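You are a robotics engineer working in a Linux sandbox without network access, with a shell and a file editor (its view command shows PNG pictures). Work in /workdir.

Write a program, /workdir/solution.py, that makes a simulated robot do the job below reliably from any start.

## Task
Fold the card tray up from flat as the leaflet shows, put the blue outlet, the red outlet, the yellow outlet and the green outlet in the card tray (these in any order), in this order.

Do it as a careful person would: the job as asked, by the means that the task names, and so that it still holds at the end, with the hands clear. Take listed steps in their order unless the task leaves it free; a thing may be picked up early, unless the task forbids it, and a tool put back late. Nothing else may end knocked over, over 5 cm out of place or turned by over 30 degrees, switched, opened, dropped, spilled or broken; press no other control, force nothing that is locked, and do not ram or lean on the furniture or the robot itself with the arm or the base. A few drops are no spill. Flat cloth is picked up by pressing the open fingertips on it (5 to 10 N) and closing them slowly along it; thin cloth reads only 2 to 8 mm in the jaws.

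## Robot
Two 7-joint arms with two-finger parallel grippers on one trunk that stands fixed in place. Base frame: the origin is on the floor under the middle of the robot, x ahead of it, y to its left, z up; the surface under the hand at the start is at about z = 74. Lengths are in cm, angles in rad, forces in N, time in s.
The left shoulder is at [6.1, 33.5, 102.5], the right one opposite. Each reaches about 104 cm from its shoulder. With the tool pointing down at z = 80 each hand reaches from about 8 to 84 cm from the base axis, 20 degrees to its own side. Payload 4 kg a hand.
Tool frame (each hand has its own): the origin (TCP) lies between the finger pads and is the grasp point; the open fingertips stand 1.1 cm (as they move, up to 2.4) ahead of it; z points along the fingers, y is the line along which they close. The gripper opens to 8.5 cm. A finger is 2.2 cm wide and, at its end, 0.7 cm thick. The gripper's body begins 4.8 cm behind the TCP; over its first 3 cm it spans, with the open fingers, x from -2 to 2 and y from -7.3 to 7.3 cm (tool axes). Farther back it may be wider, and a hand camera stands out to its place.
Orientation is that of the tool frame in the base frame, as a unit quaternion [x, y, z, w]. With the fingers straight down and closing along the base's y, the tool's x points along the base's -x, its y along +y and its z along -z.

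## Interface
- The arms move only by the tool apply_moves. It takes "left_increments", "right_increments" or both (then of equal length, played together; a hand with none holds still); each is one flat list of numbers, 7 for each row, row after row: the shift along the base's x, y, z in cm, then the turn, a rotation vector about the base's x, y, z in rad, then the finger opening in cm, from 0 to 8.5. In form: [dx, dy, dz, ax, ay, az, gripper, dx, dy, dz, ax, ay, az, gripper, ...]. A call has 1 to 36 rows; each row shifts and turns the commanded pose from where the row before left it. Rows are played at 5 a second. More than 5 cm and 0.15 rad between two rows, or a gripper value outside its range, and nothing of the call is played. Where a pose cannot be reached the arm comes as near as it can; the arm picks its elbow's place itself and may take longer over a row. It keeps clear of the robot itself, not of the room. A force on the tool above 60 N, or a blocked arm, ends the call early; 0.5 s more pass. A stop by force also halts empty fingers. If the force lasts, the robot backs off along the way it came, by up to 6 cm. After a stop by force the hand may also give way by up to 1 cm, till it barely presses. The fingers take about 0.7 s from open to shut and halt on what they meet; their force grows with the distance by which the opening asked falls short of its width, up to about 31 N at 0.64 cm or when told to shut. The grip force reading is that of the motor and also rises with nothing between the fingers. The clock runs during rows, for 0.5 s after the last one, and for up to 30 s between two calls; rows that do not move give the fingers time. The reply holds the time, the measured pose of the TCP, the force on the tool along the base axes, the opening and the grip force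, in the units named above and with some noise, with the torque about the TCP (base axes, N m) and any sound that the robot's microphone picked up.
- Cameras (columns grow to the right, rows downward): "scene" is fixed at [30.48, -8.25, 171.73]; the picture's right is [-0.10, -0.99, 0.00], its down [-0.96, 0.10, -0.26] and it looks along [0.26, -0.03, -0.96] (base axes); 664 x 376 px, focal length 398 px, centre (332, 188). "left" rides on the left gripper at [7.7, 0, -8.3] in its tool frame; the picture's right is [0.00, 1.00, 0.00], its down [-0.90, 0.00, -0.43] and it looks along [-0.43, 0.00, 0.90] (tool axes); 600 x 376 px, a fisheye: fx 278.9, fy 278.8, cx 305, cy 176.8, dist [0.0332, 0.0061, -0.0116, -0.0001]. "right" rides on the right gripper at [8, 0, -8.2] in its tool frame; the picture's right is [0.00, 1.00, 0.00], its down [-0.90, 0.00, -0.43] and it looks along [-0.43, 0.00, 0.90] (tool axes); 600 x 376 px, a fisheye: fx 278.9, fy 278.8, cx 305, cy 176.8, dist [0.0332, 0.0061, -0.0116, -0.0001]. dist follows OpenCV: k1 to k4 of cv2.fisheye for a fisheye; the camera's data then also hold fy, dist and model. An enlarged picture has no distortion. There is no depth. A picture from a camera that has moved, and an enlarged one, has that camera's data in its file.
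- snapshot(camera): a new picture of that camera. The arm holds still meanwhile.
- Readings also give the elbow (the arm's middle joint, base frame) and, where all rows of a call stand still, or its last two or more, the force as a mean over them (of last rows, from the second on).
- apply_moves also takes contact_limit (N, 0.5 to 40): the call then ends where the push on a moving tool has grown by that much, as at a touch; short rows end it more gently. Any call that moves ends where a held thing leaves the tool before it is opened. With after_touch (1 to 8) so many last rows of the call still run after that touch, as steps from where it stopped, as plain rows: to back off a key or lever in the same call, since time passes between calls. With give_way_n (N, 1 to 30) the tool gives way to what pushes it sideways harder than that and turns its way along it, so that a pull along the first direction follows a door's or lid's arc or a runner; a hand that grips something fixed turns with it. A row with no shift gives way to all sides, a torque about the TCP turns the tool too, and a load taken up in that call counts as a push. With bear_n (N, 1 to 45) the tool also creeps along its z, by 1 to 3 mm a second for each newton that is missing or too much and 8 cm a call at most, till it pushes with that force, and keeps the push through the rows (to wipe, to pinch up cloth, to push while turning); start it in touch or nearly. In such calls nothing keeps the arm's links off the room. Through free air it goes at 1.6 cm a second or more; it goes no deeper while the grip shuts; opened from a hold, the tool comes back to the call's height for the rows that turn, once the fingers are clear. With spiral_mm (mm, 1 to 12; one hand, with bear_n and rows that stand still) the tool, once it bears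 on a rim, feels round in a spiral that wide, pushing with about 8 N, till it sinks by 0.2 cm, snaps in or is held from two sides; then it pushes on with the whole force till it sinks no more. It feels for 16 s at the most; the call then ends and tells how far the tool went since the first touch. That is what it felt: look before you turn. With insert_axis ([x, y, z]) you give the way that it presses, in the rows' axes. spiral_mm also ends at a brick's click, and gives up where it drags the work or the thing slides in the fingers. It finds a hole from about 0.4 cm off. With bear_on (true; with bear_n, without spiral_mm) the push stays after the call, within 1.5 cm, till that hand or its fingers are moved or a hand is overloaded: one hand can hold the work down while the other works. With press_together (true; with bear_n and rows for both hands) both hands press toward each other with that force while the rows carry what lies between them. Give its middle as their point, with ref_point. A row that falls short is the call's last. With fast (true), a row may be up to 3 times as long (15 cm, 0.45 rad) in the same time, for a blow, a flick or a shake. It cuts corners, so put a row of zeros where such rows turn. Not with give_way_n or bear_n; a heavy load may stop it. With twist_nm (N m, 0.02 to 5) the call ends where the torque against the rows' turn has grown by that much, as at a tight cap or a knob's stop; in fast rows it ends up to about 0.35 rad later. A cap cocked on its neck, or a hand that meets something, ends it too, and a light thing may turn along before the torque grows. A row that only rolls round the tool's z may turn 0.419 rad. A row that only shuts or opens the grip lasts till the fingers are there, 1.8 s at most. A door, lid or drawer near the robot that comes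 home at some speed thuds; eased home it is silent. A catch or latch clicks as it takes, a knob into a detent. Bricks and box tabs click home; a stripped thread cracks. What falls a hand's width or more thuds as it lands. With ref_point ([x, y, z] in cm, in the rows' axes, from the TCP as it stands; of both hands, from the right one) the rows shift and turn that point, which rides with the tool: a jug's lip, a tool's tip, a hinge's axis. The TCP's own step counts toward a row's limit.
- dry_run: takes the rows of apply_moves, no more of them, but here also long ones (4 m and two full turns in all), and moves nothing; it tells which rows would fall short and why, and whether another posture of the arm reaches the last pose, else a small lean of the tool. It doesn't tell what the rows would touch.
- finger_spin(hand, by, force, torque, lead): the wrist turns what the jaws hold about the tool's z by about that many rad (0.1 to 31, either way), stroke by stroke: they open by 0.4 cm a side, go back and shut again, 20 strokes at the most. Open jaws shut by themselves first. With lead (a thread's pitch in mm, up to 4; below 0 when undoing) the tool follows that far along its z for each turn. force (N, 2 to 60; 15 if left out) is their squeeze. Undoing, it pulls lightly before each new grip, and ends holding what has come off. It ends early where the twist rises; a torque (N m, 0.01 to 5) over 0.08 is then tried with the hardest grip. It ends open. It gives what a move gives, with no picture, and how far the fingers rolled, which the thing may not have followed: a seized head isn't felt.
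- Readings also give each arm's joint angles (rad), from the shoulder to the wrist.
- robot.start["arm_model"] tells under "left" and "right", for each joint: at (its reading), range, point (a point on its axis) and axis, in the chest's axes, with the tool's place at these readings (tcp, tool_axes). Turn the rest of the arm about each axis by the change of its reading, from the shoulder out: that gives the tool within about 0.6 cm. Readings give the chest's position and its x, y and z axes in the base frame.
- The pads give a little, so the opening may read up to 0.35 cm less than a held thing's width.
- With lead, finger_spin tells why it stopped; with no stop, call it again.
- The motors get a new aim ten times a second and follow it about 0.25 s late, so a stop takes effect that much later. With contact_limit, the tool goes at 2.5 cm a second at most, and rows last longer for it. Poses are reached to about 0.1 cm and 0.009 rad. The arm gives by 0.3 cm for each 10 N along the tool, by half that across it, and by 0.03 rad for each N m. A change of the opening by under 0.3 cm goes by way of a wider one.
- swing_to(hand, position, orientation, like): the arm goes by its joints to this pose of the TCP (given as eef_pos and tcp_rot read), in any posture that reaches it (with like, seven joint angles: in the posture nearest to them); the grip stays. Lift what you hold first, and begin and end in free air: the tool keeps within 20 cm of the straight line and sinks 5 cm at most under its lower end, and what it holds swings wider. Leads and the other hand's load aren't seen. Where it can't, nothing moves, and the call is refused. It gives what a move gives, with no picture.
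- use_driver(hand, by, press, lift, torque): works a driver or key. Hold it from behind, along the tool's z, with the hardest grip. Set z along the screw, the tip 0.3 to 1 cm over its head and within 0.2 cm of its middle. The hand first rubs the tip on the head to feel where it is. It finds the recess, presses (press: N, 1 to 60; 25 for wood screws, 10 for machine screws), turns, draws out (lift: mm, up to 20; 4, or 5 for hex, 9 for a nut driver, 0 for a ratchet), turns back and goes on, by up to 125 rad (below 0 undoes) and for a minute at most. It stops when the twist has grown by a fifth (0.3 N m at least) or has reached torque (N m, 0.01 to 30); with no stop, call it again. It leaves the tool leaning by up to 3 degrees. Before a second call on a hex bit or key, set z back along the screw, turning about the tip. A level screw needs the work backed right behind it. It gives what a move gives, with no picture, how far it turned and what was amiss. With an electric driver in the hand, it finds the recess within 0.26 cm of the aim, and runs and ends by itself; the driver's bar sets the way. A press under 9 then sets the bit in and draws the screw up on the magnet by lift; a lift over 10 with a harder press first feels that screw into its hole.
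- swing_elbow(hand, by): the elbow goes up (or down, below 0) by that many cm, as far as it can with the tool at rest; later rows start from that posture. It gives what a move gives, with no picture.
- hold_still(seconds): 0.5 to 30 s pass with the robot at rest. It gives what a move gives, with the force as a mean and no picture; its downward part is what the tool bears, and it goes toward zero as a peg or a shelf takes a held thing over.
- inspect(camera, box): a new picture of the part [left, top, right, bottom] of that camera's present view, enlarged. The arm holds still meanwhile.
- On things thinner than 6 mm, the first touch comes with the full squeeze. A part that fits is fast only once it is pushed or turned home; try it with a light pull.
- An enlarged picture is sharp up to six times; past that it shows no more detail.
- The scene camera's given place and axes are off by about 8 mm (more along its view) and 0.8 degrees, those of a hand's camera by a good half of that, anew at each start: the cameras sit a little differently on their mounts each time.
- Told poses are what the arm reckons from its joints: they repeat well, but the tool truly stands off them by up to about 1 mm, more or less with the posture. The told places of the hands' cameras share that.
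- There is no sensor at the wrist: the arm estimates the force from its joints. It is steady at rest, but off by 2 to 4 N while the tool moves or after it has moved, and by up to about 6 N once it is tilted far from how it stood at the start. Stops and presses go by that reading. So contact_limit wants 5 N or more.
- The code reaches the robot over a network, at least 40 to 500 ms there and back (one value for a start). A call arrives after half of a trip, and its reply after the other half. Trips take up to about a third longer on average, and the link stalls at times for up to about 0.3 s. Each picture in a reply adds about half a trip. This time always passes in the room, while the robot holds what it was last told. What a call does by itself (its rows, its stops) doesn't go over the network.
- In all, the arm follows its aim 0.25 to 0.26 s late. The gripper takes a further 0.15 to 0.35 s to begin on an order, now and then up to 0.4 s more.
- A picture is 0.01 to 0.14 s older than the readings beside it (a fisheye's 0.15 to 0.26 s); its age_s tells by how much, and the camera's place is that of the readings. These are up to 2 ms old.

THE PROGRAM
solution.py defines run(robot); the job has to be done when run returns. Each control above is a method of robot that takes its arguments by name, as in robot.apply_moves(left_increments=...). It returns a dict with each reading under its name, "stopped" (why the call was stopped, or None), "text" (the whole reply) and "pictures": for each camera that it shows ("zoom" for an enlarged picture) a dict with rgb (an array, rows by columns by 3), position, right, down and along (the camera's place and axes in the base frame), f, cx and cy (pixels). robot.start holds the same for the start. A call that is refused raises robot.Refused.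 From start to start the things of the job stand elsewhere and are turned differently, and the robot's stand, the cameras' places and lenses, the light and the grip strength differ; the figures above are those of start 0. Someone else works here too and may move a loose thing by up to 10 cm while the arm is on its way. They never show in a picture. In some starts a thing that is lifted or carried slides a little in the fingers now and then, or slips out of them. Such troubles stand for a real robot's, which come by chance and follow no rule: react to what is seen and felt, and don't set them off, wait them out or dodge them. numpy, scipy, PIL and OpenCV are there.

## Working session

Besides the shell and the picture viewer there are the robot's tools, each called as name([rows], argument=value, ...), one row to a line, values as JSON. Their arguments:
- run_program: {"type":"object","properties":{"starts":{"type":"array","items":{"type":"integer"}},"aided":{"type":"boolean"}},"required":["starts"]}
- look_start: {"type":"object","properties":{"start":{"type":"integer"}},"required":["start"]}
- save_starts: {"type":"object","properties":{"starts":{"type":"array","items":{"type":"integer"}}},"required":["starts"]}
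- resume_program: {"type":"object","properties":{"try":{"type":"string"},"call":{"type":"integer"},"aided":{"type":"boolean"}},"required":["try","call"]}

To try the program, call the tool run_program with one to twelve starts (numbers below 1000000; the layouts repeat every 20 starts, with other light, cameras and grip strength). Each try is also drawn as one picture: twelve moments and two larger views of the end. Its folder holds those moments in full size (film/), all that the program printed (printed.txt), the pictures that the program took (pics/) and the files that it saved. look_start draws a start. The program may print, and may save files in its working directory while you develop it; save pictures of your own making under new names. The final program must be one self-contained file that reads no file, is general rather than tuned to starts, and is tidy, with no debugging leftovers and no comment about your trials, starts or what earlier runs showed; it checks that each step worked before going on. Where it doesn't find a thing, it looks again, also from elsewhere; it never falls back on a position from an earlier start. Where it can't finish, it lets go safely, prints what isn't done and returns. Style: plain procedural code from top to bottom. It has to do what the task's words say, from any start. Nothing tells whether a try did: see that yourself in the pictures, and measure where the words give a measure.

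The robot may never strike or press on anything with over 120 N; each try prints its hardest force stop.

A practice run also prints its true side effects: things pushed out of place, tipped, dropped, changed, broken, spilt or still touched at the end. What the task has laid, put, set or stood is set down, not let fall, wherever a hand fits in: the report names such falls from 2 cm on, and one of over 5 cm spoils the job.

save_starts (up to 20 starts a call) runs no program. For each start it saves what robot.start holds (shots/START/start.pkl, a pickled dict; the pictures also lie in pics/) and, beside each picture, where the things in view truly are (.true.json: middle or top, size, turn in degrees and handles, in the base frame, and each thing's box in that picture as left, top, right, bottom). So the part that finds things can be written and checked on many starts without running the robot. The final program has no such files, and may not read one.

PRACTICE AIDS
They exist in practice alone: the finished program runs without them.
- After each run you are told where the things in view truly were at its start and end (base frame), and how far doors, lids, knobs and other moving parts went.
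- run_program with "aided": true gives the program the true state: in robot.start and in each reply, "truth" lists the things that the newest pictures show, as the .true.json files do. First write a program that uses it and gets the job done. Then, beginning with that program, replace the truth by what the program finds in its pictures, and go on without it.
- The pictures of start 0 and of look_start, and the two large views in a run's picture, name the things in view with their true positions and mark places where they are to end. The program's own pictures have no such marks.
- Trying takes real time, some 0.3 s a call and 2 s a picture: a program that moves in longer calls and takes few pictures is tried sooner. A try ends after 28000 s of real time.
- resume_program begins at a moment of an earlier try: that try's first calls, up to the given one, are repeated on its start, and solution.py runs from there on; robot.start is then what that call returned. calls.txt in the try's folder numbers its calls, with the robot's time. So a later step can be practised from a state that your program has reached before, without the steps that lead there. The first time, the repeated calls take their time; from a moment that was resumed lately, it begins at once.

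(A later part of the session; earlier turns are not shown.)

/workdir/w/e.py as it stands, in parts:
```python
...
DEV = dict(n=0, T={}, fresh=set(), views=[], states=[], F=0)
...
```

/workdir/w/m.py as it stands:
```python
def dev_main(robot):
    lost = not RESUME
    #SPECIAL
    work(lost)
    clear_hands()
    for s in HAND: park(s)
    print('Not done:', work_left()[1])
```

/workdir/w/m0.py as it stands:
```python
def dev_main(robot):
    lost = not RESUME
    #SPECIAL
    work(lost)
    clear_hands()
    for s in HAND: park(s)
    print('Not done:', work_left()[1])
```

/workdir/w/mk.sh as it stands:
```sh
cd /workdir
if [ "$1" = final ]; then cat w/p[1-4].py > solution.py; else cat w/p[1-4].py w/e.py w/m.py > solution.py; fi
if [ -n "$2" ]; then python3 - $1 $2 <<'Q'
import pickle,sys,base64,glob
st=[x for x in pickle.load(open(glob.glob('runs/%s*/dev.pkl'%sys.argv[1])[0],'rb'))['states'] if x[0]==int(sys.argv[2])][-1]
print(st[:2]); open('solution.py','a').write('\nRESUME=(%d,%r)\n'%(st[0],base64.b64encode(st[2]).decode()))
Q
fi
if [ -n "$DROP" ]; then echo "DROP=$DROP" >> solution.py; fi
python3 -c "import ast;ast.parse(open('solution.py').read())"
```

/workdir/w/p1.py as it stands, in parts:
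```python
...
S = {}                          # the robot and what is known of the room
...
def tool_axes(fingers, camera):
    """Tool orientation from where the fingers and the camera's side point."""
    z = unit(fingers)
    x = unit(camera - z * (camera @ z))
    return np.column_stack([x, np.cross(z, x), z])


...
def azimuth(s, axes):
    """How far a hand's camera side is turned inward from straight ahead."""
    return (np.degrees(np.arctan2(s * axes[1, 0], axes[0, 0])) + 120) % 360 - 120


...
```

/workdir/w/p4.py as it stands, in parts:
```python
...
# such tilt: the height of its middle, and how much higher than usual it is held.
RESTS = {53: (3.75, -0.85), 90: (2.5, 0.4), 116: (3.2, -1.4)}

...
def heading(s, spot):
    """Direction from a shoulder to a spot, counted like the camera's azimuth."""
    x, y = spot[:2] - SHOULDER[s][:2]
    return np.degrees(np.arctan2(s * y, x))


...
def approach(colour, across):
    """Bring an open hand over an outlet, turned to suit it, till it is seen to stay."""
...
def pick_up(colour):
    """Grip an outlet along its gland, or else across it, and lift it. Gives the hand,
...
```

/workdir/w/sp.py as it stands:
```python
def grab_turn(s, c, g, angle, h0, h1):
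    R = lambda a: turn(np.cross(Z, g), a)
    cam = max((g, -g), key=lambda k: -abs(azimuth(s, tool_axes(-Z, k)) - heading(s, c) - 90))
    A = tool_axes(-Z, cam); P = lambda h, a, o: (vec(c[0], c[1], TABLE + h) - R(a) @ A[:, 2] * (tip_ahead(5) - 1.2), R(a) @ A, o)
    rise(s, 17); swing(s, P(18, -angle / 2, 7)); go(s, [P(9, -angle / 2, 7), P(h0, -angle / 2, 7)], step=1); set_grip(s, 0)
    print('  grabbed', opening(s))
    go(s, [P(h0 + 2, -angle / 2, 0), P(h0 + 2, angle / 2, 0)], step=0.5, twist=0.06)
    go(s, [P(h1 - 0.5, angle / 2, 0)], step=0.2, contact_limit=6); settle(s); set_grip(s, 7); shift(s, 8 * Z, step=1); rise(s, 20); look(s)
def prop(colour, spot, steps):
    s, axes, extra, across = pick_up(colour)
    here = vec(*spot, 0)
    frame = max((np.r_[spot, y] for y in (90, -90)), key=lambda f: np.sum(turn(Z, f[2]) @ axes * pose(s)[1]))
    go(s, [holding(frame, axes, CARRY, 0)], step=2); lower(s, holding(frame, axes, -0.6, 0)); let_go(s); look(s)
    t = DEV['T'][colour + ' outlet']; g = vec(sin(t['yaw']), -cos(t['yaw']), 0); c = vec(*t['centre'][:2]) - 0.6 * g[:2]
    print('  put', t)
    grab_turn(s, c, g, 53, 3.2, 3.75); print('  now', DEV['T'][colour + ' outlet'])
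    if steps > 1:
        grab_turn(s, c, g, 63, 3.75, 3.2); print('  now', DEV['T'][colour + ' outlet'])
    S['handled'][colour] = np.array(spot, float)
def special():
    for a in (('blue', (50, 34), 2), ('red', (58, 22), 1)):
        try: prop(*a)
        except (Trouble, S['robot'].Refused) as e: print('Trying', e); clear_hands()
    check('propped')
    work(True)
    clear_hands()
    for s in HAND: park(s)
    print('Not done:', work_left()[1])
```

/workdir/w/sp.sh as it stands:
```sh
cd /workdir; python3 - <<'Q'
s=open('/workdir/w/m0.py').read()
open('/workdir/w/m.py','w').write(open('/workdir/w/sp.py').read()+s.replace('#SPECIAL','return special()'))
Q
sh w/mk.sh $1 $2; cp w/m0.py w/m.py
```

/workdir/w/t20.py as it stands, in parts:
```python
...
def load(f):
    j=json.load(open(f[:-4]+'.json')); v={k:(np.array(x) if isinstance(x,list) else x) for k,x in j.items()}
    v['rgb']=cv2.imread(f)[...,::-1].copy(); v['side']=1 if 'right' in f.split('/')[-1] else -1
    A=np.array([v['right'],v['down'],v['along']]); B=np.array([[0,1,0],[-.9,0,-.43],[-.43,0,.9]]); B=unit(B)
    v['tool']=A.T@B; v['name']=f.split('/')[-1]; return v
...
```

resume_program(try="057_start103", call=323, aided=true)

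```text
start 103: the program ran to its end; ended at 1264 s after 205 calls; force stops 0; side effects: none; picture: runs/061_start103/film.png
truly, at the start (base frame, cm): card tray middle [42.7, 2.4, 74.1], turned -69.0 degrees; blue outlet middle [58.9, 28.6, 76.9], turned 17.0 degrees; card tray inside top [43.1, 2.6, 74.3], turned -69.0 degrees; red outlet middle [69.3, 17.4, 76.9], turned -165.0 degrees; yellow outlet middle [68.0, 4.7, 76.9], turned -17.0 degrees; green outlet middle [64.1, -8.8, 76.9], turned -97.0 degrees; card tray right inner wall middle [50.5, -17.8, 74.1], turned to 0.0 degrees (shut 90.0, open 0.0); card tray right wall top middle [49.2, -14.3, 74.1], turned to 0.0 degrees (shut 90.0, open 0.0); card tray right outer wall middle [47.9, -10.9, 74.1], turned to 0.0 degrees (shut 90.0, open 0.0); card tray left back ear middle [47.1, 18.6, 74.1], turned to 0.0 degrees (shut 90.0, open 0.0); card tray right back ear middle [56.8, -6.6, 74.1], turned to 0.0 degrees (shut 90.0, open 0.0); card tray right front ear middle [38.3, -13.7, 74.1], turned to 0.0 degrees (shut 90.0, open 0.0); card tray left wall top middle [36.2, 19.2, 74.1], turned to 0.0 degrees (shut 90.0, open 0.0); card tray left outer wall middle [37.6, 15.7, 74.1], turned to 0.0 degrees (shut 90.0, open 0.0); card tray left inner wall middle [34.9, 22.6, 74.1], turned to 0.0 degrees (shut 90.0, open 0.0); card tray back wall middle [52.1, 6.1, 74.1], turned to 0.0 degrees (shut 90.0, open 0.0)
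truly, at the end (base frame, cm): card tray middle [42.5, 9.0, 74.1], turned -75.0 degrees; blue outlet middle [46.8, 5.0, 77.2], turned 15.0 degrees; card tray inside top [42.9, 9.1, 74.3], turned -75.0 degrees; red outlet middle [44.1, 14.7, 77.2], turned -165.0 degrees; yellow outlet middle [38.5, 11.6, 77.2], turned 15.0 degrees; green outlet middle [40.5, 4.7, 77.2], turned -165.0 degrees; lamp barrel middle [55.4, -48.5, 75.6], turned -90.0 degrees; frosted lens middle [55.4, -57.5, 75.2], turned -90.0 degrees; glare ring middle [55.4, -66.5, 74.9], turned -90.0 degrees; card tray left wall top middle [39.8, 19.2, 81.0], turned to 89.0 degrees (shut 90.0, open 0.0); heat sink middle [67.4, -55.5, 75.2], turned -90.0 degrees; card tray left back ear middle [43.5, 20.2, 77.6], turned to 89.6 degrees (shut 90.0, open 0.0); card tray left outer wall middle [39.7, 19.5, 77.6], turned to 89.6 degrees (shut 90.0, open 0.0); card tray left inner wall middle [39.9, 18.8, 77.6], turned to 90.4 degrees (shut 90.0, open 0.0); diode board middle [65.4, -66.0, 74.9], turned -90.0 degrees; card tray left front ear middle [36.1, 18.2, 77.6], turned to 89.6 degrees (shut 90.0, open 0.0)
truly, parts that move: card tray right inner wall turns from 90 (shut) to 0 (open) degrees: 0 at the start, 0 to 93.2 on the way, 93.2 at the end; card tray right wall top turns from 90 (shut) to 0 (open) degrees: 0 at the start, 0 to 86.2 on the way, 86.2 at the end; card tray right outer wall turns from 90 (shut) to 0 (open) degrees: 0 at the start, 0 to 89.6 on the way, 89.6 at the end; card tray left back ear turns from 90 (shut) to 0 (open) degrees: 0 at the start, 0 to 89.6 on the way, 89.6 at the end; card tray right back ear turns from 90 (shut) to 0 (open) degrees: 0 at the start, 0 to 89.6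 on the way, 89.6 at the end; card tray right front ear turns from 90 (shut) to 0 (open) degrees: 0 at the start, 0 to 89.6 on the way, 89.6 at the end; card tray left wall top turns from 90 (shut) to 0 (open) degrees: 0 at the start, 0 to 89 on the way, 89 at the end; card tray left outer wall turns from 90 (shut) to 0 (open) degrees: 0 at the start, 0 to 89.6 on the way, 89.6 at the end
[385] Trying the outlet slipped out of the fingers
[493] Trying again, since the red outlet needs a new grip
[528] Not done: []
```

```bash
cd /workdir; cat runs/061_start103/log.txt | cut -c1-200
```

```text
  exam blue -1 [58.7, 29.2, 106.9] err [-0.07, -0.02] -0.1 q7 2.1
  exam blue -1 [58.6, 29.2, 106.9] err [-0.07, 0.03] -0.1 q7 2.0
   [338] lower 0.02 g6.63 [-0.3, -1.3, 3.2]
   [342] lower 0.67 g4.99 [-0.3, -0.4, 2.5]
  put {'name': 'blue outlet', 'centre': [50.1, 33.4, 76.9], 'size': [5.0, 6.2, 5.8], 'yaw': 0.0, 'tilt': 0, 'foot_top_z': [74.0, 79.8]}
  grabbed 4.99
  now {'name': 'blue outlet', 'centre': [50.1, 38.0, 76.9], 'size': [5.0, 6.2, 5.8], 'yaw': 0.0, 'tilt': 0, 'foot_top_z': [74.0, 79.8]}
  grabbed 0.0
  now {'name': 'blue outlet', 'centre': [50.1, 39.6, 76.9], 'size': [5.0, 6.2, 5.8], 'yaw': 0.0, 'tilt': 0, 'foot_top_z': [74.0, 79.8]}
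  exam red -1 [69.4, 16.7, 105.0] err [-0.05, -0.1] -0.0 q7 2.6
  exam red -1 [69.4, 16.7, 105.2] err [-0.04, -0.07] 0.2 q7 2.4
   [382] lower -0.04 g6.63 [0.5, -2.7, 1.7]
   [385] STOP stopped in row 7 (left hand): the held thing left the tool; the commanded pose is now the 
   [385] heard: thud
Trying the outlet slipped out of the fingers
== [387] t=982 propped
== [395] t=994 stow('green',)
  exam green 1 [64.7, -8.9, 172.9] err [0.04, -0.02] -0.1 q7 2.6
  exam green 1 [72.4, -3.7, 170.9] err [-0.05, -0.03] -1.1 q7 0.9
  exam green 1 [72.4, -3.7, 172.4] err [-0.06, -0.06] 0.4 q7 1.0
   [415] lower -0.06 g6.60 [0.0, -2.1, 0.3]
   [419] lower 0.86 g4.99 [-0.5, 0.4, 0.5]
  see+1 [42.5, 9.0, -74.6] err[-0.01, 0.01, 0.39] BW=86 FW=86 LIW=90 LOW=90 LWT=89 RBE=90 RFE=90 RIW=93 ROW=90 RWT=86
== [425] t=1048 stow('yellow',)
  exam yellow -1 [68.1, 5.2, 73.1] err [-0.05, -0.06] 0.1 q7 2.7
  exam yellow -1 [68.1, 5.2, 73.0] err [-0.04, -0.06] -0.0 q7 2.7
   [440] lower 0.04 g6.63 [-0.9, -0.5, 1.0]
   [444] lower 1.00 g4.99 [-0.8, 0.2, 2.2]
  see-1 [42.4, 8.9, -75.1] err[-0.05, -0.09, -0.06] BW=86 FW=86 LBE=90 LIW=90 LOW=90 LWT=89 RBE=90 RIW=93 ROW=90 RWT=86
   LANDED blue [-27.7  15.3   2.9] yaw 75 tilt 0
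== [450] t=1105 stow('blue',)
  exam blue -1 [50.0, 40.2, 90.0] err [-0.13, 0.01] 0.0 q7 2.0
  exam blue -1 [50.0, 40.2, 90.2] err [-0.15, -0.03] 0.2 q7 -0.6
   [463] lower -0.01 g6.60 [0.4, -0.5, 2.8]
   [467] lower 0.94 g4.99 [-1.6, -1.0, 2.8]
  see-1 [42.4, 9.0, -75.1] err[-0.13, -0.0, -0.09] BW=86 FW=86 LBE=90 LIW=90 LOW=90 LWT=89 RBE=90 RIW=93 ROW=90 RWT=86
   LANDED red [-5.  23.7  2.9] yaw -97 tilt 0
== [473] t=1152 stow('red',)
  exam red -1 [64.0, 19.3, 97.6] err [-0.05, 0.0] -0.4 q7 2.5
  exam red -1 [64.0, 19.3, 97.2] err [-0.05, -0.01] -0.8 q7 2.4
   [486] lower -0.08 g6.60 [-0.8, 0.7, 3.7]
   [490] lower 0.55 g4.99 [-0.5, -1.4, 3.4]
Trying again, since the red outlet needs a new grip
   LANDED red [10.2 15.   2.9] yaw -90 tilt 0
== [501] t=1211 stow('red',)
  exam red -1 [59.6, 2.3, 105.0] err [-0.05, -0.12] 0.0 q7 2.4
  exam red -1 [59.6, 2.3, 103.9] err [-0.04, -0.08] -1.1 q7 1.8
   [516] lower 0.02 g6.60 [0.1, -0.1, 2.3]
   [520] lower 0.98 g4.99 [-1.3, -1.9, 2.0]
  see-1 [42.4, 9.0, -75.0] err[-0.09, -0.01, -0.04] BW=86 FW=86 LBE=90 LFE=90 LIW=90 LOW=90 LWT=89 RIW=93 ROW=90 RWT=86
Not done: []
```

```bash
cd /workdir; python3 - <<'Q'
s=open('w/p4.py').read()
s=s.replace("RESTS = {53: (3.75, -0.85), 90: (2.5, 0.4), 116: (3.2, -1.4)}","RESTS = {90: (2.5, 0.4), 116: (3.2, -1.4)}")
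open('w/p4.py','w').write(s)
s=open('w/sp.py').read()
s=s.replace("cam = max((g, -g), key=lambda k: -abs(azimuth(s, tool_axes(-Z, k)) - heading(s, c) - 90))","cam = g")
s=s.replace("-angle / 2","-68").replace("angle / 2","44")
s=s.replace("P(h0 + 2,","P(h0 + 4,").replace("[P(9, -68, 7)","[P(11, -68, 7)")
s=s.replace("grab_turn(s, c, g, 53, 3.2, 3.75)","grab_turn(s, c, g, 112, 2.9, 3.2)")
s=s.replace("(('blue', (50, 34), 2), ('red', (58, 22), 1))","(('blue', (52, 40), 1),)")
open('w/sp.py','w').write(s)
Q
sh w/sp.sh 057_start103 323
```

```text
(323, "stow('blue',)")
```

resume_program(try="057_start103", call=323, aided=true)

```text
start 103: the program ran to its end; ended at 1123 s after 148 calls; force stops 0; side effects: none; picture: runs/062_start103/film.png
truly, at the start (base frame, cm): card tray middle [42.7, 2.4, 74.1], turned -69.0 degrees; blue outlet middle [58.9, 28.6, 76.9], turned 17.0 degrees; card tray inside top [43.1, 2.6, 74.3], turned -69.0 degrees; red outlet middle [69.3, 17.4, 76.9], turned -165.0 degrees; yellow outlet middle [68.0, 4.7, 76.9], turned -17.0 degrees; green outlet middle [64.1, -8.8, 76.9], turned -97.0 degrees; card tray right inner wall middle [50.5, -17.8, 74.1], turned to 0.0 degrees (shut 90.0, open 0.0); card tray right wall top middle [49.2, -14.3, 74.1], turned to 0.0 degrees (shut 90.0, open 0.0); card tray right outer wall middle [47.9, -10.9, 74.1], turned to 0.0 degrees (shut 90.0, open 0.0); card tray left back ear middle [47.1, 18.6, 74.1], turned to 0.0 degrees (shut 90.0, open 0.0); card tray right back ear middle [56.8, -6.6, 74.1], turned to 0.0 degrees (shut 90.0, open 0.0); card tray right front ear middle [38.3, -13.7, 74.1], turned to 0.0 degrees (shut 90.0, open 0.0); card tray left wall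 top middle [36.2, 19.2, 74.1], turned to 0.0 degrees (shut 90.0, open 0.0); card tray left outer wall middle [37.6, 15.7, 74.1], turned to 0.0 degrees (shut 90.0, open 0.0); card tray left inner wall middle [34.9, 22.6, 74.1], turned to 0.0 degrees (shut 90.0, open 0.0); card tray back wall middle [52.1, 6.1, 74.1], turned to 0.0 degrees (shut 90.0, open 0.0)
truly, at the end (base frame, cm): card tray middle [42.5, 9.0, 74.1], turned -75.0 degrees; blue outlet middle [46.9, 5.1, 77.2], turned 15.0 degrees; card tray inside top [42.9, 9.1, 74.3], turned -75.0 degrees; red outlet middle [44.2, 14.5, 77.2], turned -165.0 degrees; yellow outlet middle [38.6, 11.6, 77.2], turned 15.0 degrees; green outlet middle [40.4, 4.7, 77.2], turned -165.0 degrees; lamp barrel middle [55.4, -48.5, 75.6], turned -90.0 degrees; frosted lens middle [55.4, -57.5, 75.2], turned -90.0 degrees; glare ring middle [55.4, -66.5, 74.9], turned -90.0 degrees; card tray left wall top middle [39.8, 19.2, 81.0], turned to 89.0 degrees (shut 90.0, open 0.0); heat sink middle [67.4, -55.5, 75.2], turned -90.0 degrees; card tray left back ear middle [43.5, 20.2, 77.6], turned to 89.6 degrees (shut 90.0, open 0.0); card tray left outer wall middle [39.7, 19.5, 77.6], turned to 89.6 degrees (shut 90.0, open 0.0); card tray left inner wall middle [39.9, 18.8, 77.6], turned to 90.4 degrees (shut 90.0, open 0.0); diode board middle [65.4, -66.0, 74.9], turned -90.0 degrees; card tray left front ear middle [36.1, 18.2, 77.6], turned to 89.6 degrees (shut 90.0, open 0.0)
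truly, parts that move: card tray right inner wall turns from 90 (shut) to 0 (open) degrees: 0 at the start, 0 to 93.2 on the way, 93.2 at the end; card tray right wall top turns from 90 (shut) to 0 (open) degrees: 0 at the start, 0 to 86.2 on the way, 86.2 at the end; card tray right outer wall turns from 90 (shut) to 0 (open) degrees: 0 at the start, 0 to 89.6 on the way, 89.6 at the end; card tray left back ear turns from 90 (shut) to 0 (open) degrees: 0 at the start, 0 to 89.6 on the way, 89.6 at the end; card tray right back ear turns from 90 (shut) to 0 (open) degrees: 0 at the start, 0 to 89.6 on the way, 89.6 at the end; card tray right front ear turns from 90 (shut) to 0 (open) degrees: 0 at the start, 0 to 89.6 on the way, 89.6 at the end; card tray left wall top turns from 90 (shut) to 0 (open) degrees: 0 at the start, 0 to 89 on the way, 89 at the end; card tray left outer wall turns from 90 (shut) to 0 (open) degrees: 0 at the start, 0 to 89.6 on the way, 89.6 at the end
[340] Trying the outlet slipped out of the fingers
[434] Trying again, since the blue outlet is not where the hand looks
[471] Not done: []
```

```bash
cd /workdir; cat runs/062_start103/log.txt | cut -c1-200
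```

```text
  exam blue -1 [58.7, 29.1, 107.7] err [-0.07, -0.03] 0.7 q7 2.1
  exam blue -1 [58.7, 29.2, 106.9] err [-0.06, 0.02] -0.1 q7 2.0
   [338] lower 0.00 g6.63 [-0.4, -1.1, 3.1]
   [340] STOP stopped in row 6 (left hand): the held thing left the tool; the commanded pose is now the 
Trying the outlet slipped out of the fingers
== [342] t=879 propped
== [350] t=890 stow('green',)
  exam green 1 [64.7, -8.9, 173.2] err [0.04, -0.03] 0.2 q7 2.6
  exam green 1 [64.7, -8.9, 172.4] err [0.02, -0.07] -0.6 q7 0.9
   [365] lower -0.08 g6.60 [-1.8, -0.9, 0.2]
   [369] lower 0.90 g4.99 [-1.0, -1.4, 1.5]
  see+1 [42.5, 9.0, -74.6] err[0.01, 0.02, 0.43] BW=86 FW=86 LBE=90 LIW=90 LOW=90 LWT=89 RFE=90 RIW=93 ROW=90 RWT=86
== [375] t=939 stow('yellow',)
  exam yellow -1 [68.1, 5.2, 73.1] err [-0.04, -0.05] 0.1 q7 2.7
  exam yellow -1 [68.1, 5.2, 72.8] err [-0.04, -0.04] -0.2 q7 2.7
   [390] lower -0.04 g6.63 [-0.1, -1.5, 2.5]
   [394] lower 0.98 g4.99 [-1.1, 0.5, 2.9]
  see-1 [42.4, 8.9, -75.1] err[-0.07, -0.08, -0.08] BW=86 FW=86 LBE=90 LIW=90 LOW=90 LWT=89 RBE=90 RIW=93 ROW=90 RWT=86
== [400] t=997 stow('red',)
  exam red -1 [69.4, 16.7, 104.7] err [-0.05, -0.1] -0.3 q7 2.6
  exam red -1 [69.4, 16.8, 104.5] err [-0.05, -0.06] -0.5 q7 2.4
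   [413] lower 0.07 g6.60 [-0.7, -1.1, 0.8]
   [417] lower 0.97 g5.05 [-1.2, -1.7, 0.5]
  see-1 [42.4, 8.9, -75.0] err[-0.08, -0.06, -0.02] BW=86 FW=86 LBE=90 LIW=90 LOW=90 LWT=89 RBE=90 RIW=93 ROW=90 RWT=86
   LANDED blue [-15.   20.1   2.9] yaw 102 tilt 0
== [423] t=1040 stow('blue',)
  exam blue -1 [57.6, 29.2, 117.8] err [-0.1, 0.02] 0.8 q7 2.1
Trying again, since the blue outlet is not where the hand looks
   LANDED blue [-10.9  28.5   2.9] yaw 102 tilt 0
== [444] t=1069 stow('blue',)
  exam blue -1 [66.7, 27.3, 117.3] err [-0.12, -0.02] 0.3 q7 2.4
  exam blue -1 [66.7, 27.3, 117.2] err [-0.13, 0.02] 0.2 q7 2.1
   [459] lower 0.03 g6.60 [-0.5, 0.6, 1.7]
   [463] lower 0.96 g4.99 [1.1, 0.1, 1.8]
  see-1 [42.4, 9.0, -75.1] err[-0.08, -0.05, -0.05] BW=86 FW=86 LBE=90 LIW=90 LOW=90 LWT=89 RFE=90 RIW=93 ROW=90 RWT=86
Not done: []
```

```bash
cd /workdir; python3 - <<'Q'
s=open('w/sp.py').read()
a=s.index("    s, axes, extra, across = pick_up(colour)"); b=s.index("    t = DEV['T']")
s=s[:a]+"    s = approach(colour, False)[0]; spot = S['outlets'][colour]\n"+s[b:]
open('w/sp.py','w').write(s)
Q
sh w/sp.sh 057_start103 323
```

```text
(323, "stow('blue',)")
```

resume_program(try="057_start103", call=323, aided=true)

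```text
start 103: the program ran to its end; ended at 1242 s after 204 calls; force stops 0; side effects: none; picture: runs/063_start103/film.png
truly, at the start (base frame, cm): card tray middle [42.7, 2.4, 74.1], turned -69.0 degrees; blue outlet middle [58.9, 28.6, 76.9], turned 17.0 degrees; card tray inside top [43.1, 2.6, 74.3], turned -69.0 degrees; red outlet middle [69.3, 17.4, 76.9], turned -165.0 degrees; yellow outlet middle [68.0, 4.7, 76.9], turned -17.0 degrees; green outlet middle [64.1, -8.8, 76.9], turned -97.0 degrees; card tray right inner wall middle [50.5, -17.8, 74.1], turned to 0.0 degrees (shut 90.0, open 0.0); card tray right wall top middle [49.2, -14.3, 74.1], turned to 0.0 degrees (shut 90.0, open 0.0); card tray right outer wall middle [47.9, -10.9, 74.1], turned to 0.0 degrees (shut 90.0, open 0.0); card tray left back ear middle [47.1, 18.6, 74.1], turned to 0.0 degrees (shut 90.0, open 0.0); card tray right back ear middle [56.8, -6.6, 74.1], turned to 0.0 degrees (shut 90.0, open 0.0); card tray right front ear middle [38.3, -13.7, 74.1], turned to 0.0 degrees (shut 90.0, open 0.0); card tray left wall top middle [36.2, 19.2, 74.1], turned to 0.0 degrees (shut 90.0, open 0.0); card tray left outer wall middle [37.6, 15.7, 74.1], turned to 0.0 degrees (shut 90.0, open 0.0); card tray left inner wall middle [34.9, 22.6, 74.1], turned to 0.0 degrees (shut 90.0, open 0.0); card tray back wall middle [52.1, 6.1, 74.1], turned to 0.0 degrees (shut 90.0, open 0.0)
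truly, at the end (base frame, cm): card tray middle [42.5, 9.0, 74.1], turned -75.0 degrees; blue outlet middle [44.0, 13.8, 77.3], turned -74.0 degrees; card tray inside top [42.9, 9.1, 74.3], turned -75.0 degrees; red outlet middle [38.3, 12.9, 77.2], turned -164.0 degrees; yellow outlet middle [46.5, 5.7, 77.4], turned -75.0 degrees; green outlet middle [40.5, 4.7, 77.2], turned -165.0 degrees; lamp barrel middle [55.4, -48.5, 75.6], turned -90.0 degrees; frosted lens middle [55.4, -57.5, 75.2], turned -90.0 degrees; glare ring middle [55.4, -66.5, 74.9], turned -90.0 degrees; card tray left wall top middle [39.8, 19.2, 81.0], turned to 89.0 degrees (shut 90.0, open 0.0); heat sink middle [67.4, -55.5, 75.2], turned -90.0 degrees; card tray left back ear middle [43.5, 20.2, 77.6], turned to 89.6 degrees (shut 90.0, open 0.0); card tray left outer wall middle [39.7, 19.5, 77.6], turned to 89.6 degrees (shut 90.0, open 0.0); card tray left inner wall middle [39.9, 18.8, 77.6], turned to 90.4 degrees (shut 90.0, open 0.0); diode board middle [65.4, -66.0, 74.9], turned -90.0 degrees; card tray left front ear middle [36.1, 18.2, 77.6], turned to 89.6 degrees (shut 90.0, open 0.0)
truly, parts that move: card tray right inner wall turns from 90 (shut) to 0 (open) degrees: 0 at the start, 0 to 93.2 on the way, 93.2 at the end; card tray right wall top turns from 90 (shut) to 0 (open) degrees: 0 at the start, 0 to 86.2 on the way, 86.2 at the end; card tray right outer wall turns from 90 (shut) to 0 (open) degrees: 0 at the start, 0 to 89.6 on the way, 89.6 at the end; card tray left back ear turns from 90 (shut) to 0 (open) degrees: 0 at the start, 0 to 89.6 on the way, 89.6 at the end; card tray right back ear turns from 90 (shut) to 0 (open) degrees: 0 at the start, 0 to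 89.6 on the way, 89.6 at the end; card tray right front ear turns from 90 (shut) to 0 (open) degrees: 0 at the start, 0 to 89.6 on the way, 89.6 at the end; card tray left wall top turns from 90 (shut) to 0 (open) degrees: 0 at the start, 0 to 89 on the way, 89 at the end; card tray left outer wall turns from 90 (shut) to 0 (open) degrees: 0 at the start, 0 to 89.6 on the way, 89.6 at the end
[416] Trying again, since the outlet slipped out of the fingers
[527] Not done: []
```

```bash
cd /workdir; cat runs/063_start103/log.txt | cut -c1-200
```

```text
  exam blue -1 [58.7, 29.1, 107.7] err [-0.07, -0.03] 0.7 q7 2.1
  exam blue -1 [58.7, 29.2, 107.0] err [-0.06, 0.02] 0.0 q7 2.0
  put {'name': 'blue outlet', 'centre': [58.9, 28.6, 76.9], 'size': [5.0, 6.2, 5.8], 'yaw': 17.0, 'tilt': 0, 'foot_top_z': [74.0, 79.8]}
  grabbed 4.99
  now {'name': 'blue outlet', 'centre': [58.7, 29.2, 76.7], 'size': [5.0, 6.2, 5.8], 'yaw': 17.0, 'tilt': 116, 'foot_top_z': [72.6, 80.7]}
== [349] t=903 propped
== [373] t=940 stow('green',)
  exam green 1 [64.7, -8.9, 172.5] err [0.02, -0.01] -0.5 q7 2.6
  exam green 1 [64.7, -8.9, 172.9] err [0.04, -0.07] -0.1 q7 0.8
   [388] lower -0.01 g6.60 [-0.4, -2.0, 0.3]
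   [392] lower 0.89 g4.99 [-1.4, -1.1, 0.1]
  see+1 [42.5, 9.0, -74.6] err[0.01, 0.02, 0.44] BW=86 FW=86 LIW=90 LOW=90 LWT=89 RBE=90 RFE=90 RIW=93 ROW=90 RWT=86
== [398] t=990 stow('yellow',)
  exam yellow -1 [68.1, 5.2, 72.7] err [-0.09, -0.05] -0.3 q7 2.7
  exam yellow -1 [68.1, 5.2, 73.0] err [-0.07, -0.04] 0.0 q7 2.8
   [413] lower 0.04 g6.63 [0.1, -2.1, 1.3]
   [416] STOP stopped in row 1 (left hand): the held thing left the tool; the commanded pose is now the 
Trying again, since the outlet slipped out of the fingers
== [442] t=1067 stow('red',)
  exam red -1 [69.4, 16.7, 104.7] err [-0.04, -0.07] -0.3 q7 2.6
  exam red -1 [69.4, 16.8, 104.3] err [-0.03, -0.06] -0.7 q7 2.4
   [457] lower 0.02 g6.63 [-1.4, 2.6, 1.3]
   [461] lower 0.93 g4.99 [0.1, -0.5, 3.4]
  see-1 [42.4, 8.9, -75.0] err[-0.08, -0.07, -0.05] BW=86 FW=86 LBE=90 LFE=90 LIW=90 LOW=90 LWT=89 RIW=93 ROW=90 RWT=86
   LANDED blue [-15.4  21.    2.7] yaw 92 tilt 116
== [467] t=1116 stow('blue',)
  fallen 116 {'name': 'blue outlet', 'centre': [58.7, 29.2, 76.7], 'size': [5.0, 6.2, 5.8], 'yaw': 17.0, 'tilt': 116, 'foot_top_z': [72.6, 80.7]}
  exam blue -1 [58.9, 28.9, 197.0] err [0.35, -0.9] -90.0 q7 2.2
  fallen 116 {'name': 'blue outlet', 'centre': [58.7, 29.2, 76.7], 'size': [5.0, 6.2, 5.8], 'yaw': 17.0, 'tilt': 116, 'foot_top_z': [72.6, 80.7]}
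  exam blue -1 [58.8, 28.7, 195.0] err [0.23, -1.03] 88.0 q7 0.6
   [480] lower -0.19 g6.63 [0.1, -0.4, 0.0]
   [485] lower 1.44 g5.05 [0.0, -0.7, 2.1]
  see-1 [42.4, 9.0, -75.0] err[-0.08, -0.03, -0.04] BW=86 FW=86 LBE=90 LIW=90 LOW=90 LWT=89 RFE=90 RIW=93 ROW=90 RWT=86
   LANDED yellow [24.8  9.7  3.1] yaw 17 tilt 90
== [491] t=1165 stow('yellow',)
  fallen 90 {'name': 'yellow outlet', 'centre': [58.2, -12.5, 77.1], 'size': [5.0, 6.2, 5.8], 'yaw': -58.0, 'tilt': 90, 'foot_top_z': [74.0, 80.2]}
  exam yellow 1 [58.3, -12.6, 303.0] err [-0.39, -0.4] -89.0 q7 2.3
  fallen 90 {'name': 'yellow outlet', 'centre': [58.2, -12.5, 77.1], 'size': [5.0, 6.2, 5.8], 'yaw': -58.0, 'tilt': 90, 'foot_top_z': [74.0, 80.2]}
  exam yellow -1 [58.2, -12.5, 303.0] err [-0.52, -0.27] -89.0 q7 1.7
  fallen 90 {'name': 'yellow outlet', 'centre': [58.2, -12.5, 77.1], 'size': [5.0, 6.2, 5.8], 'yaw': -58.0, 'tilt': 90, 'foot_top_z': [74.0, 80.2]}
  exam yellow -1 [58.3, -12.7, 303.0] err [-0.39, -0.52] -89.0 q7 1.6
   [515] lower -0.02 g6.63 [-0.4, -0.7, 1.8]
   [519] lower 0.97 g4.99 [1.0, -1.6, 1.1]
  see-1 [42.4, 9.0, -75.0] err[-0.11, -0.01, -0.02] BW=86 FW=86 LBE=90 LIW=90 LOW=90 LWT=89 RBE=90 RIW=93 ROW=90 RWT=86
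Not done: []
```

```bash
cd /workdir; python3 - <<'Q'
import pickle,cv2
D=pickle.load(open('runs/063_start103/dev.pkl','rb'))
v=D['views'][-1]; im=cv2.imdecode(v['rgb'],1)[...,::-1]
cv2.imwrite('w/o.png',cv2.resize(im[40:330,150:460],None,fx=2,fy=2))
Q
```

```text
(no output)
```

View /workdir/w/o.png

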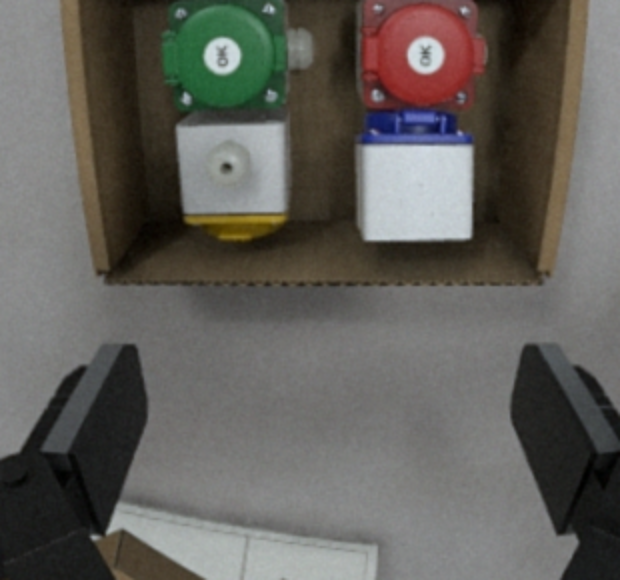

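```bash
cd /workdir; cp w/p4.py w/p4_v4.py; cp w/p2.py w/p2_v4.py; cp w/p3.py w/p3_v4.py; sh w/mk.sh final; cp solution.py w/final_v2.py; wc -l solution.py; awk 'length>88' solution.py; python3 -m pyflakes solution.py 2>&1 | head; sed -n '/^def fit_fallen/,/^def lower/p' solution.py
```

```text
1340 solution.py
python3.13: No module named pyflakes
def fit_fallen(view, colour, tilt):
    """Lay the coloured end of an outlet that is tipped toward v on a close view and
    on those of the survey. Gives how well that agrees, the tilt and the place."""
    def prism(section, *ends):
        corners = np.array([(u, v, z) for u, v in section for z in ends])
        return corners @ tipped.T + middle

    def shape(view, place):
        behind = (from_base(view['position'], place) - middle) @ tipped[:, 2] < 1.15
        return drawing(view, place, parts[::-1] if behind else parts, 9, 8)

    def maps(views, place, reach):
        return [painted(level_map(view, view['rgb'], place, 9 + reach, 8), colour)
                - 0.4 for view in views]

    tipped, middle = turn(-U, tilt), RESTS[tilt][0] * Z
    square = list(product((-BODY / 2, BODY / 2), repeat=2))
    disc = [(1.95 * cos(a), 1.95 * sin(a)) for a in range(0, 360, 30)]
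    parts = [(prism(square, -2.9, 1.15), 0), (prism(square, 1.15, 1.55), 1),
             (prism(disc, 1.55, 2.8), 1)]
    place, every = np.r_[S['outlets'][colour], 0], [view] * 2 + S['views']
    for views, reach, turns in ((every, 5, np.arange(0, 360, 10)),
                                ([view], 2, np.arange(-14, 15, 2)),
                                ([view], 1, np.arange(-3, 4))):
        place = search(views, maps(views, place, reach), shape, place, turns, 8)[1]
    seen, drawn = maps([view], place, 0)[0] > 0, shape(view, place) > 0
    covered = (seen & drawn).sum() > 0.45 * (seen | drawn).sum()
    score = search(every, maps(every, place, 0), shape, place, np.zeros(1), 8)[0]
    return score, tilt, place if covered else None


def examine(s, colour):
    """Place (x, y, yaw) and tilt of an outlet near the hand."""
    view = look(s)
    note_outlets(view)
    lid = vec(*S['outlets'][colour], TABLE + LID)
    pixel = project(view, lid)
    half = 5.5 * view['f'] / np.linalg.norm(lid - view['position'])
    box = np.clip([pixel - half, pixel + half], 0, view['rgb'].shape[1::-1])
    place = measure_outlet(look(s, box.astype(int).ravel().tolist()), colour)
    tilt = 0
    if place is None and colour in S['handled']:
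        _, tilt, place = max(fit_fallen(view, colour, tilt) for tilt in RESTS)
    if place is None:
        raise Trouble('the %s outlet is not where the hand looks' % colour)
    S['outlets'][colour] = place[:2]
    return place, tilt


# ------------------------------------------------------ stowing the outlets

# They fit in two by two with their glands lengthwise, and there is room for the
# fingers only at their ends: so each is held by its upper part, above the gland.
SLOT = (4.3, 3.1)
WIDE = 6.6                              # opening that clears an outlet
CARRY = 9.0                             # height that clears the tray's walls


def holding(place, axes, height, grip, spot=(0, 0)):
    """Hand pose for an outlet that stands, or hangs that high, at a spot of a frame."""
    tip = vec(*spot, 4.6 + height) + 1.2 * axes[:, 2]
    return (*at(tip, axes, BODY, place)[:2], grip)


def heading(s, spot):
    """Direction from a shoulder to a spot, counted like the camera's azimuth."""
    x, y = spot[:2] - SHOULDER[s][:2]
    return np.degrees(np.arctan2(s * y, x))


def choose_grip(place, slant):
    """The hand, and its axes in the outlet's frame, that reach it most upright with
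    the wrist off its ends and the camera short of the leaflet behind. The hand will
    lean by slant more when it sets the outlet down."""
    options = []
    for s, camera, lean, roll in product(HAND, (V, -V), range(-28, 29, 4), (0, -8, 8)):
        axes = turn(V, roll) @ turn(U, lean) @ tool_axes(-Z, camera)
        tcp, tool, _ = holding(place, axes, CARRY, WIDE)
        span = np.linalg.norm(tcp - WRIST * tool[:, 2] - SHOULDER[s])
        ahead = (tool @ vec(11, 0, -9.5))[0] + 3 * abs(tool[0, 1])
        if 3 < azimuth(s, tool) - heading(s, place) < 186:
            cost = (abs(lean + slant / 2) + 3 * abs(roll) + 0.1 * span
                    + 30 * max(span - FAR - 1, 0) + 10 * max(ahead - 9, 0))
            options.append((cost, s, axes))
    return min(options, key=lambda option: option[0])[1:]


def approach(colour, across):
    """Bring an open hand over an outlet, turned to suit it, till it is seen to stay."""
    spot = S['outlets'][colour]
    s = 1 if spot[1] < 0 else -1
    place = np.r_[spot, s * (heading(s, spot) + 75)]
    hand, slant = None, 0
    for _ in range(6):
        s, axes = choose_grip(place, slant)
        if s != hand:
            park(-s)
            rise(s, 17)
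            swing(s, holding(place, axes, CARRY + 2, WIDE))
        else:
            go(s, [holding(place, axes, 5.5, WIDE)])
            settle(s)
        seen, tilt = examine(s, colour)
        twist = (seen[2] + 90 * across - place[2] + 90) % 180 - 90
        change = np.r_[seen[:2] - place[:2], twist / 10]
        place = np.r_[seen[:2], place[2] + twist]
        slant = (tilt - 90) * cos(seen[2] - place[2]) if tilt else 0
        if s == hand and np.linalg.norm(change) < 0.8:
            return s, place, axes, tilt, slant
        hand = s
    raise Trouble('the %s outlet does not stay in its place' % colour)


def lower(s, target):
```

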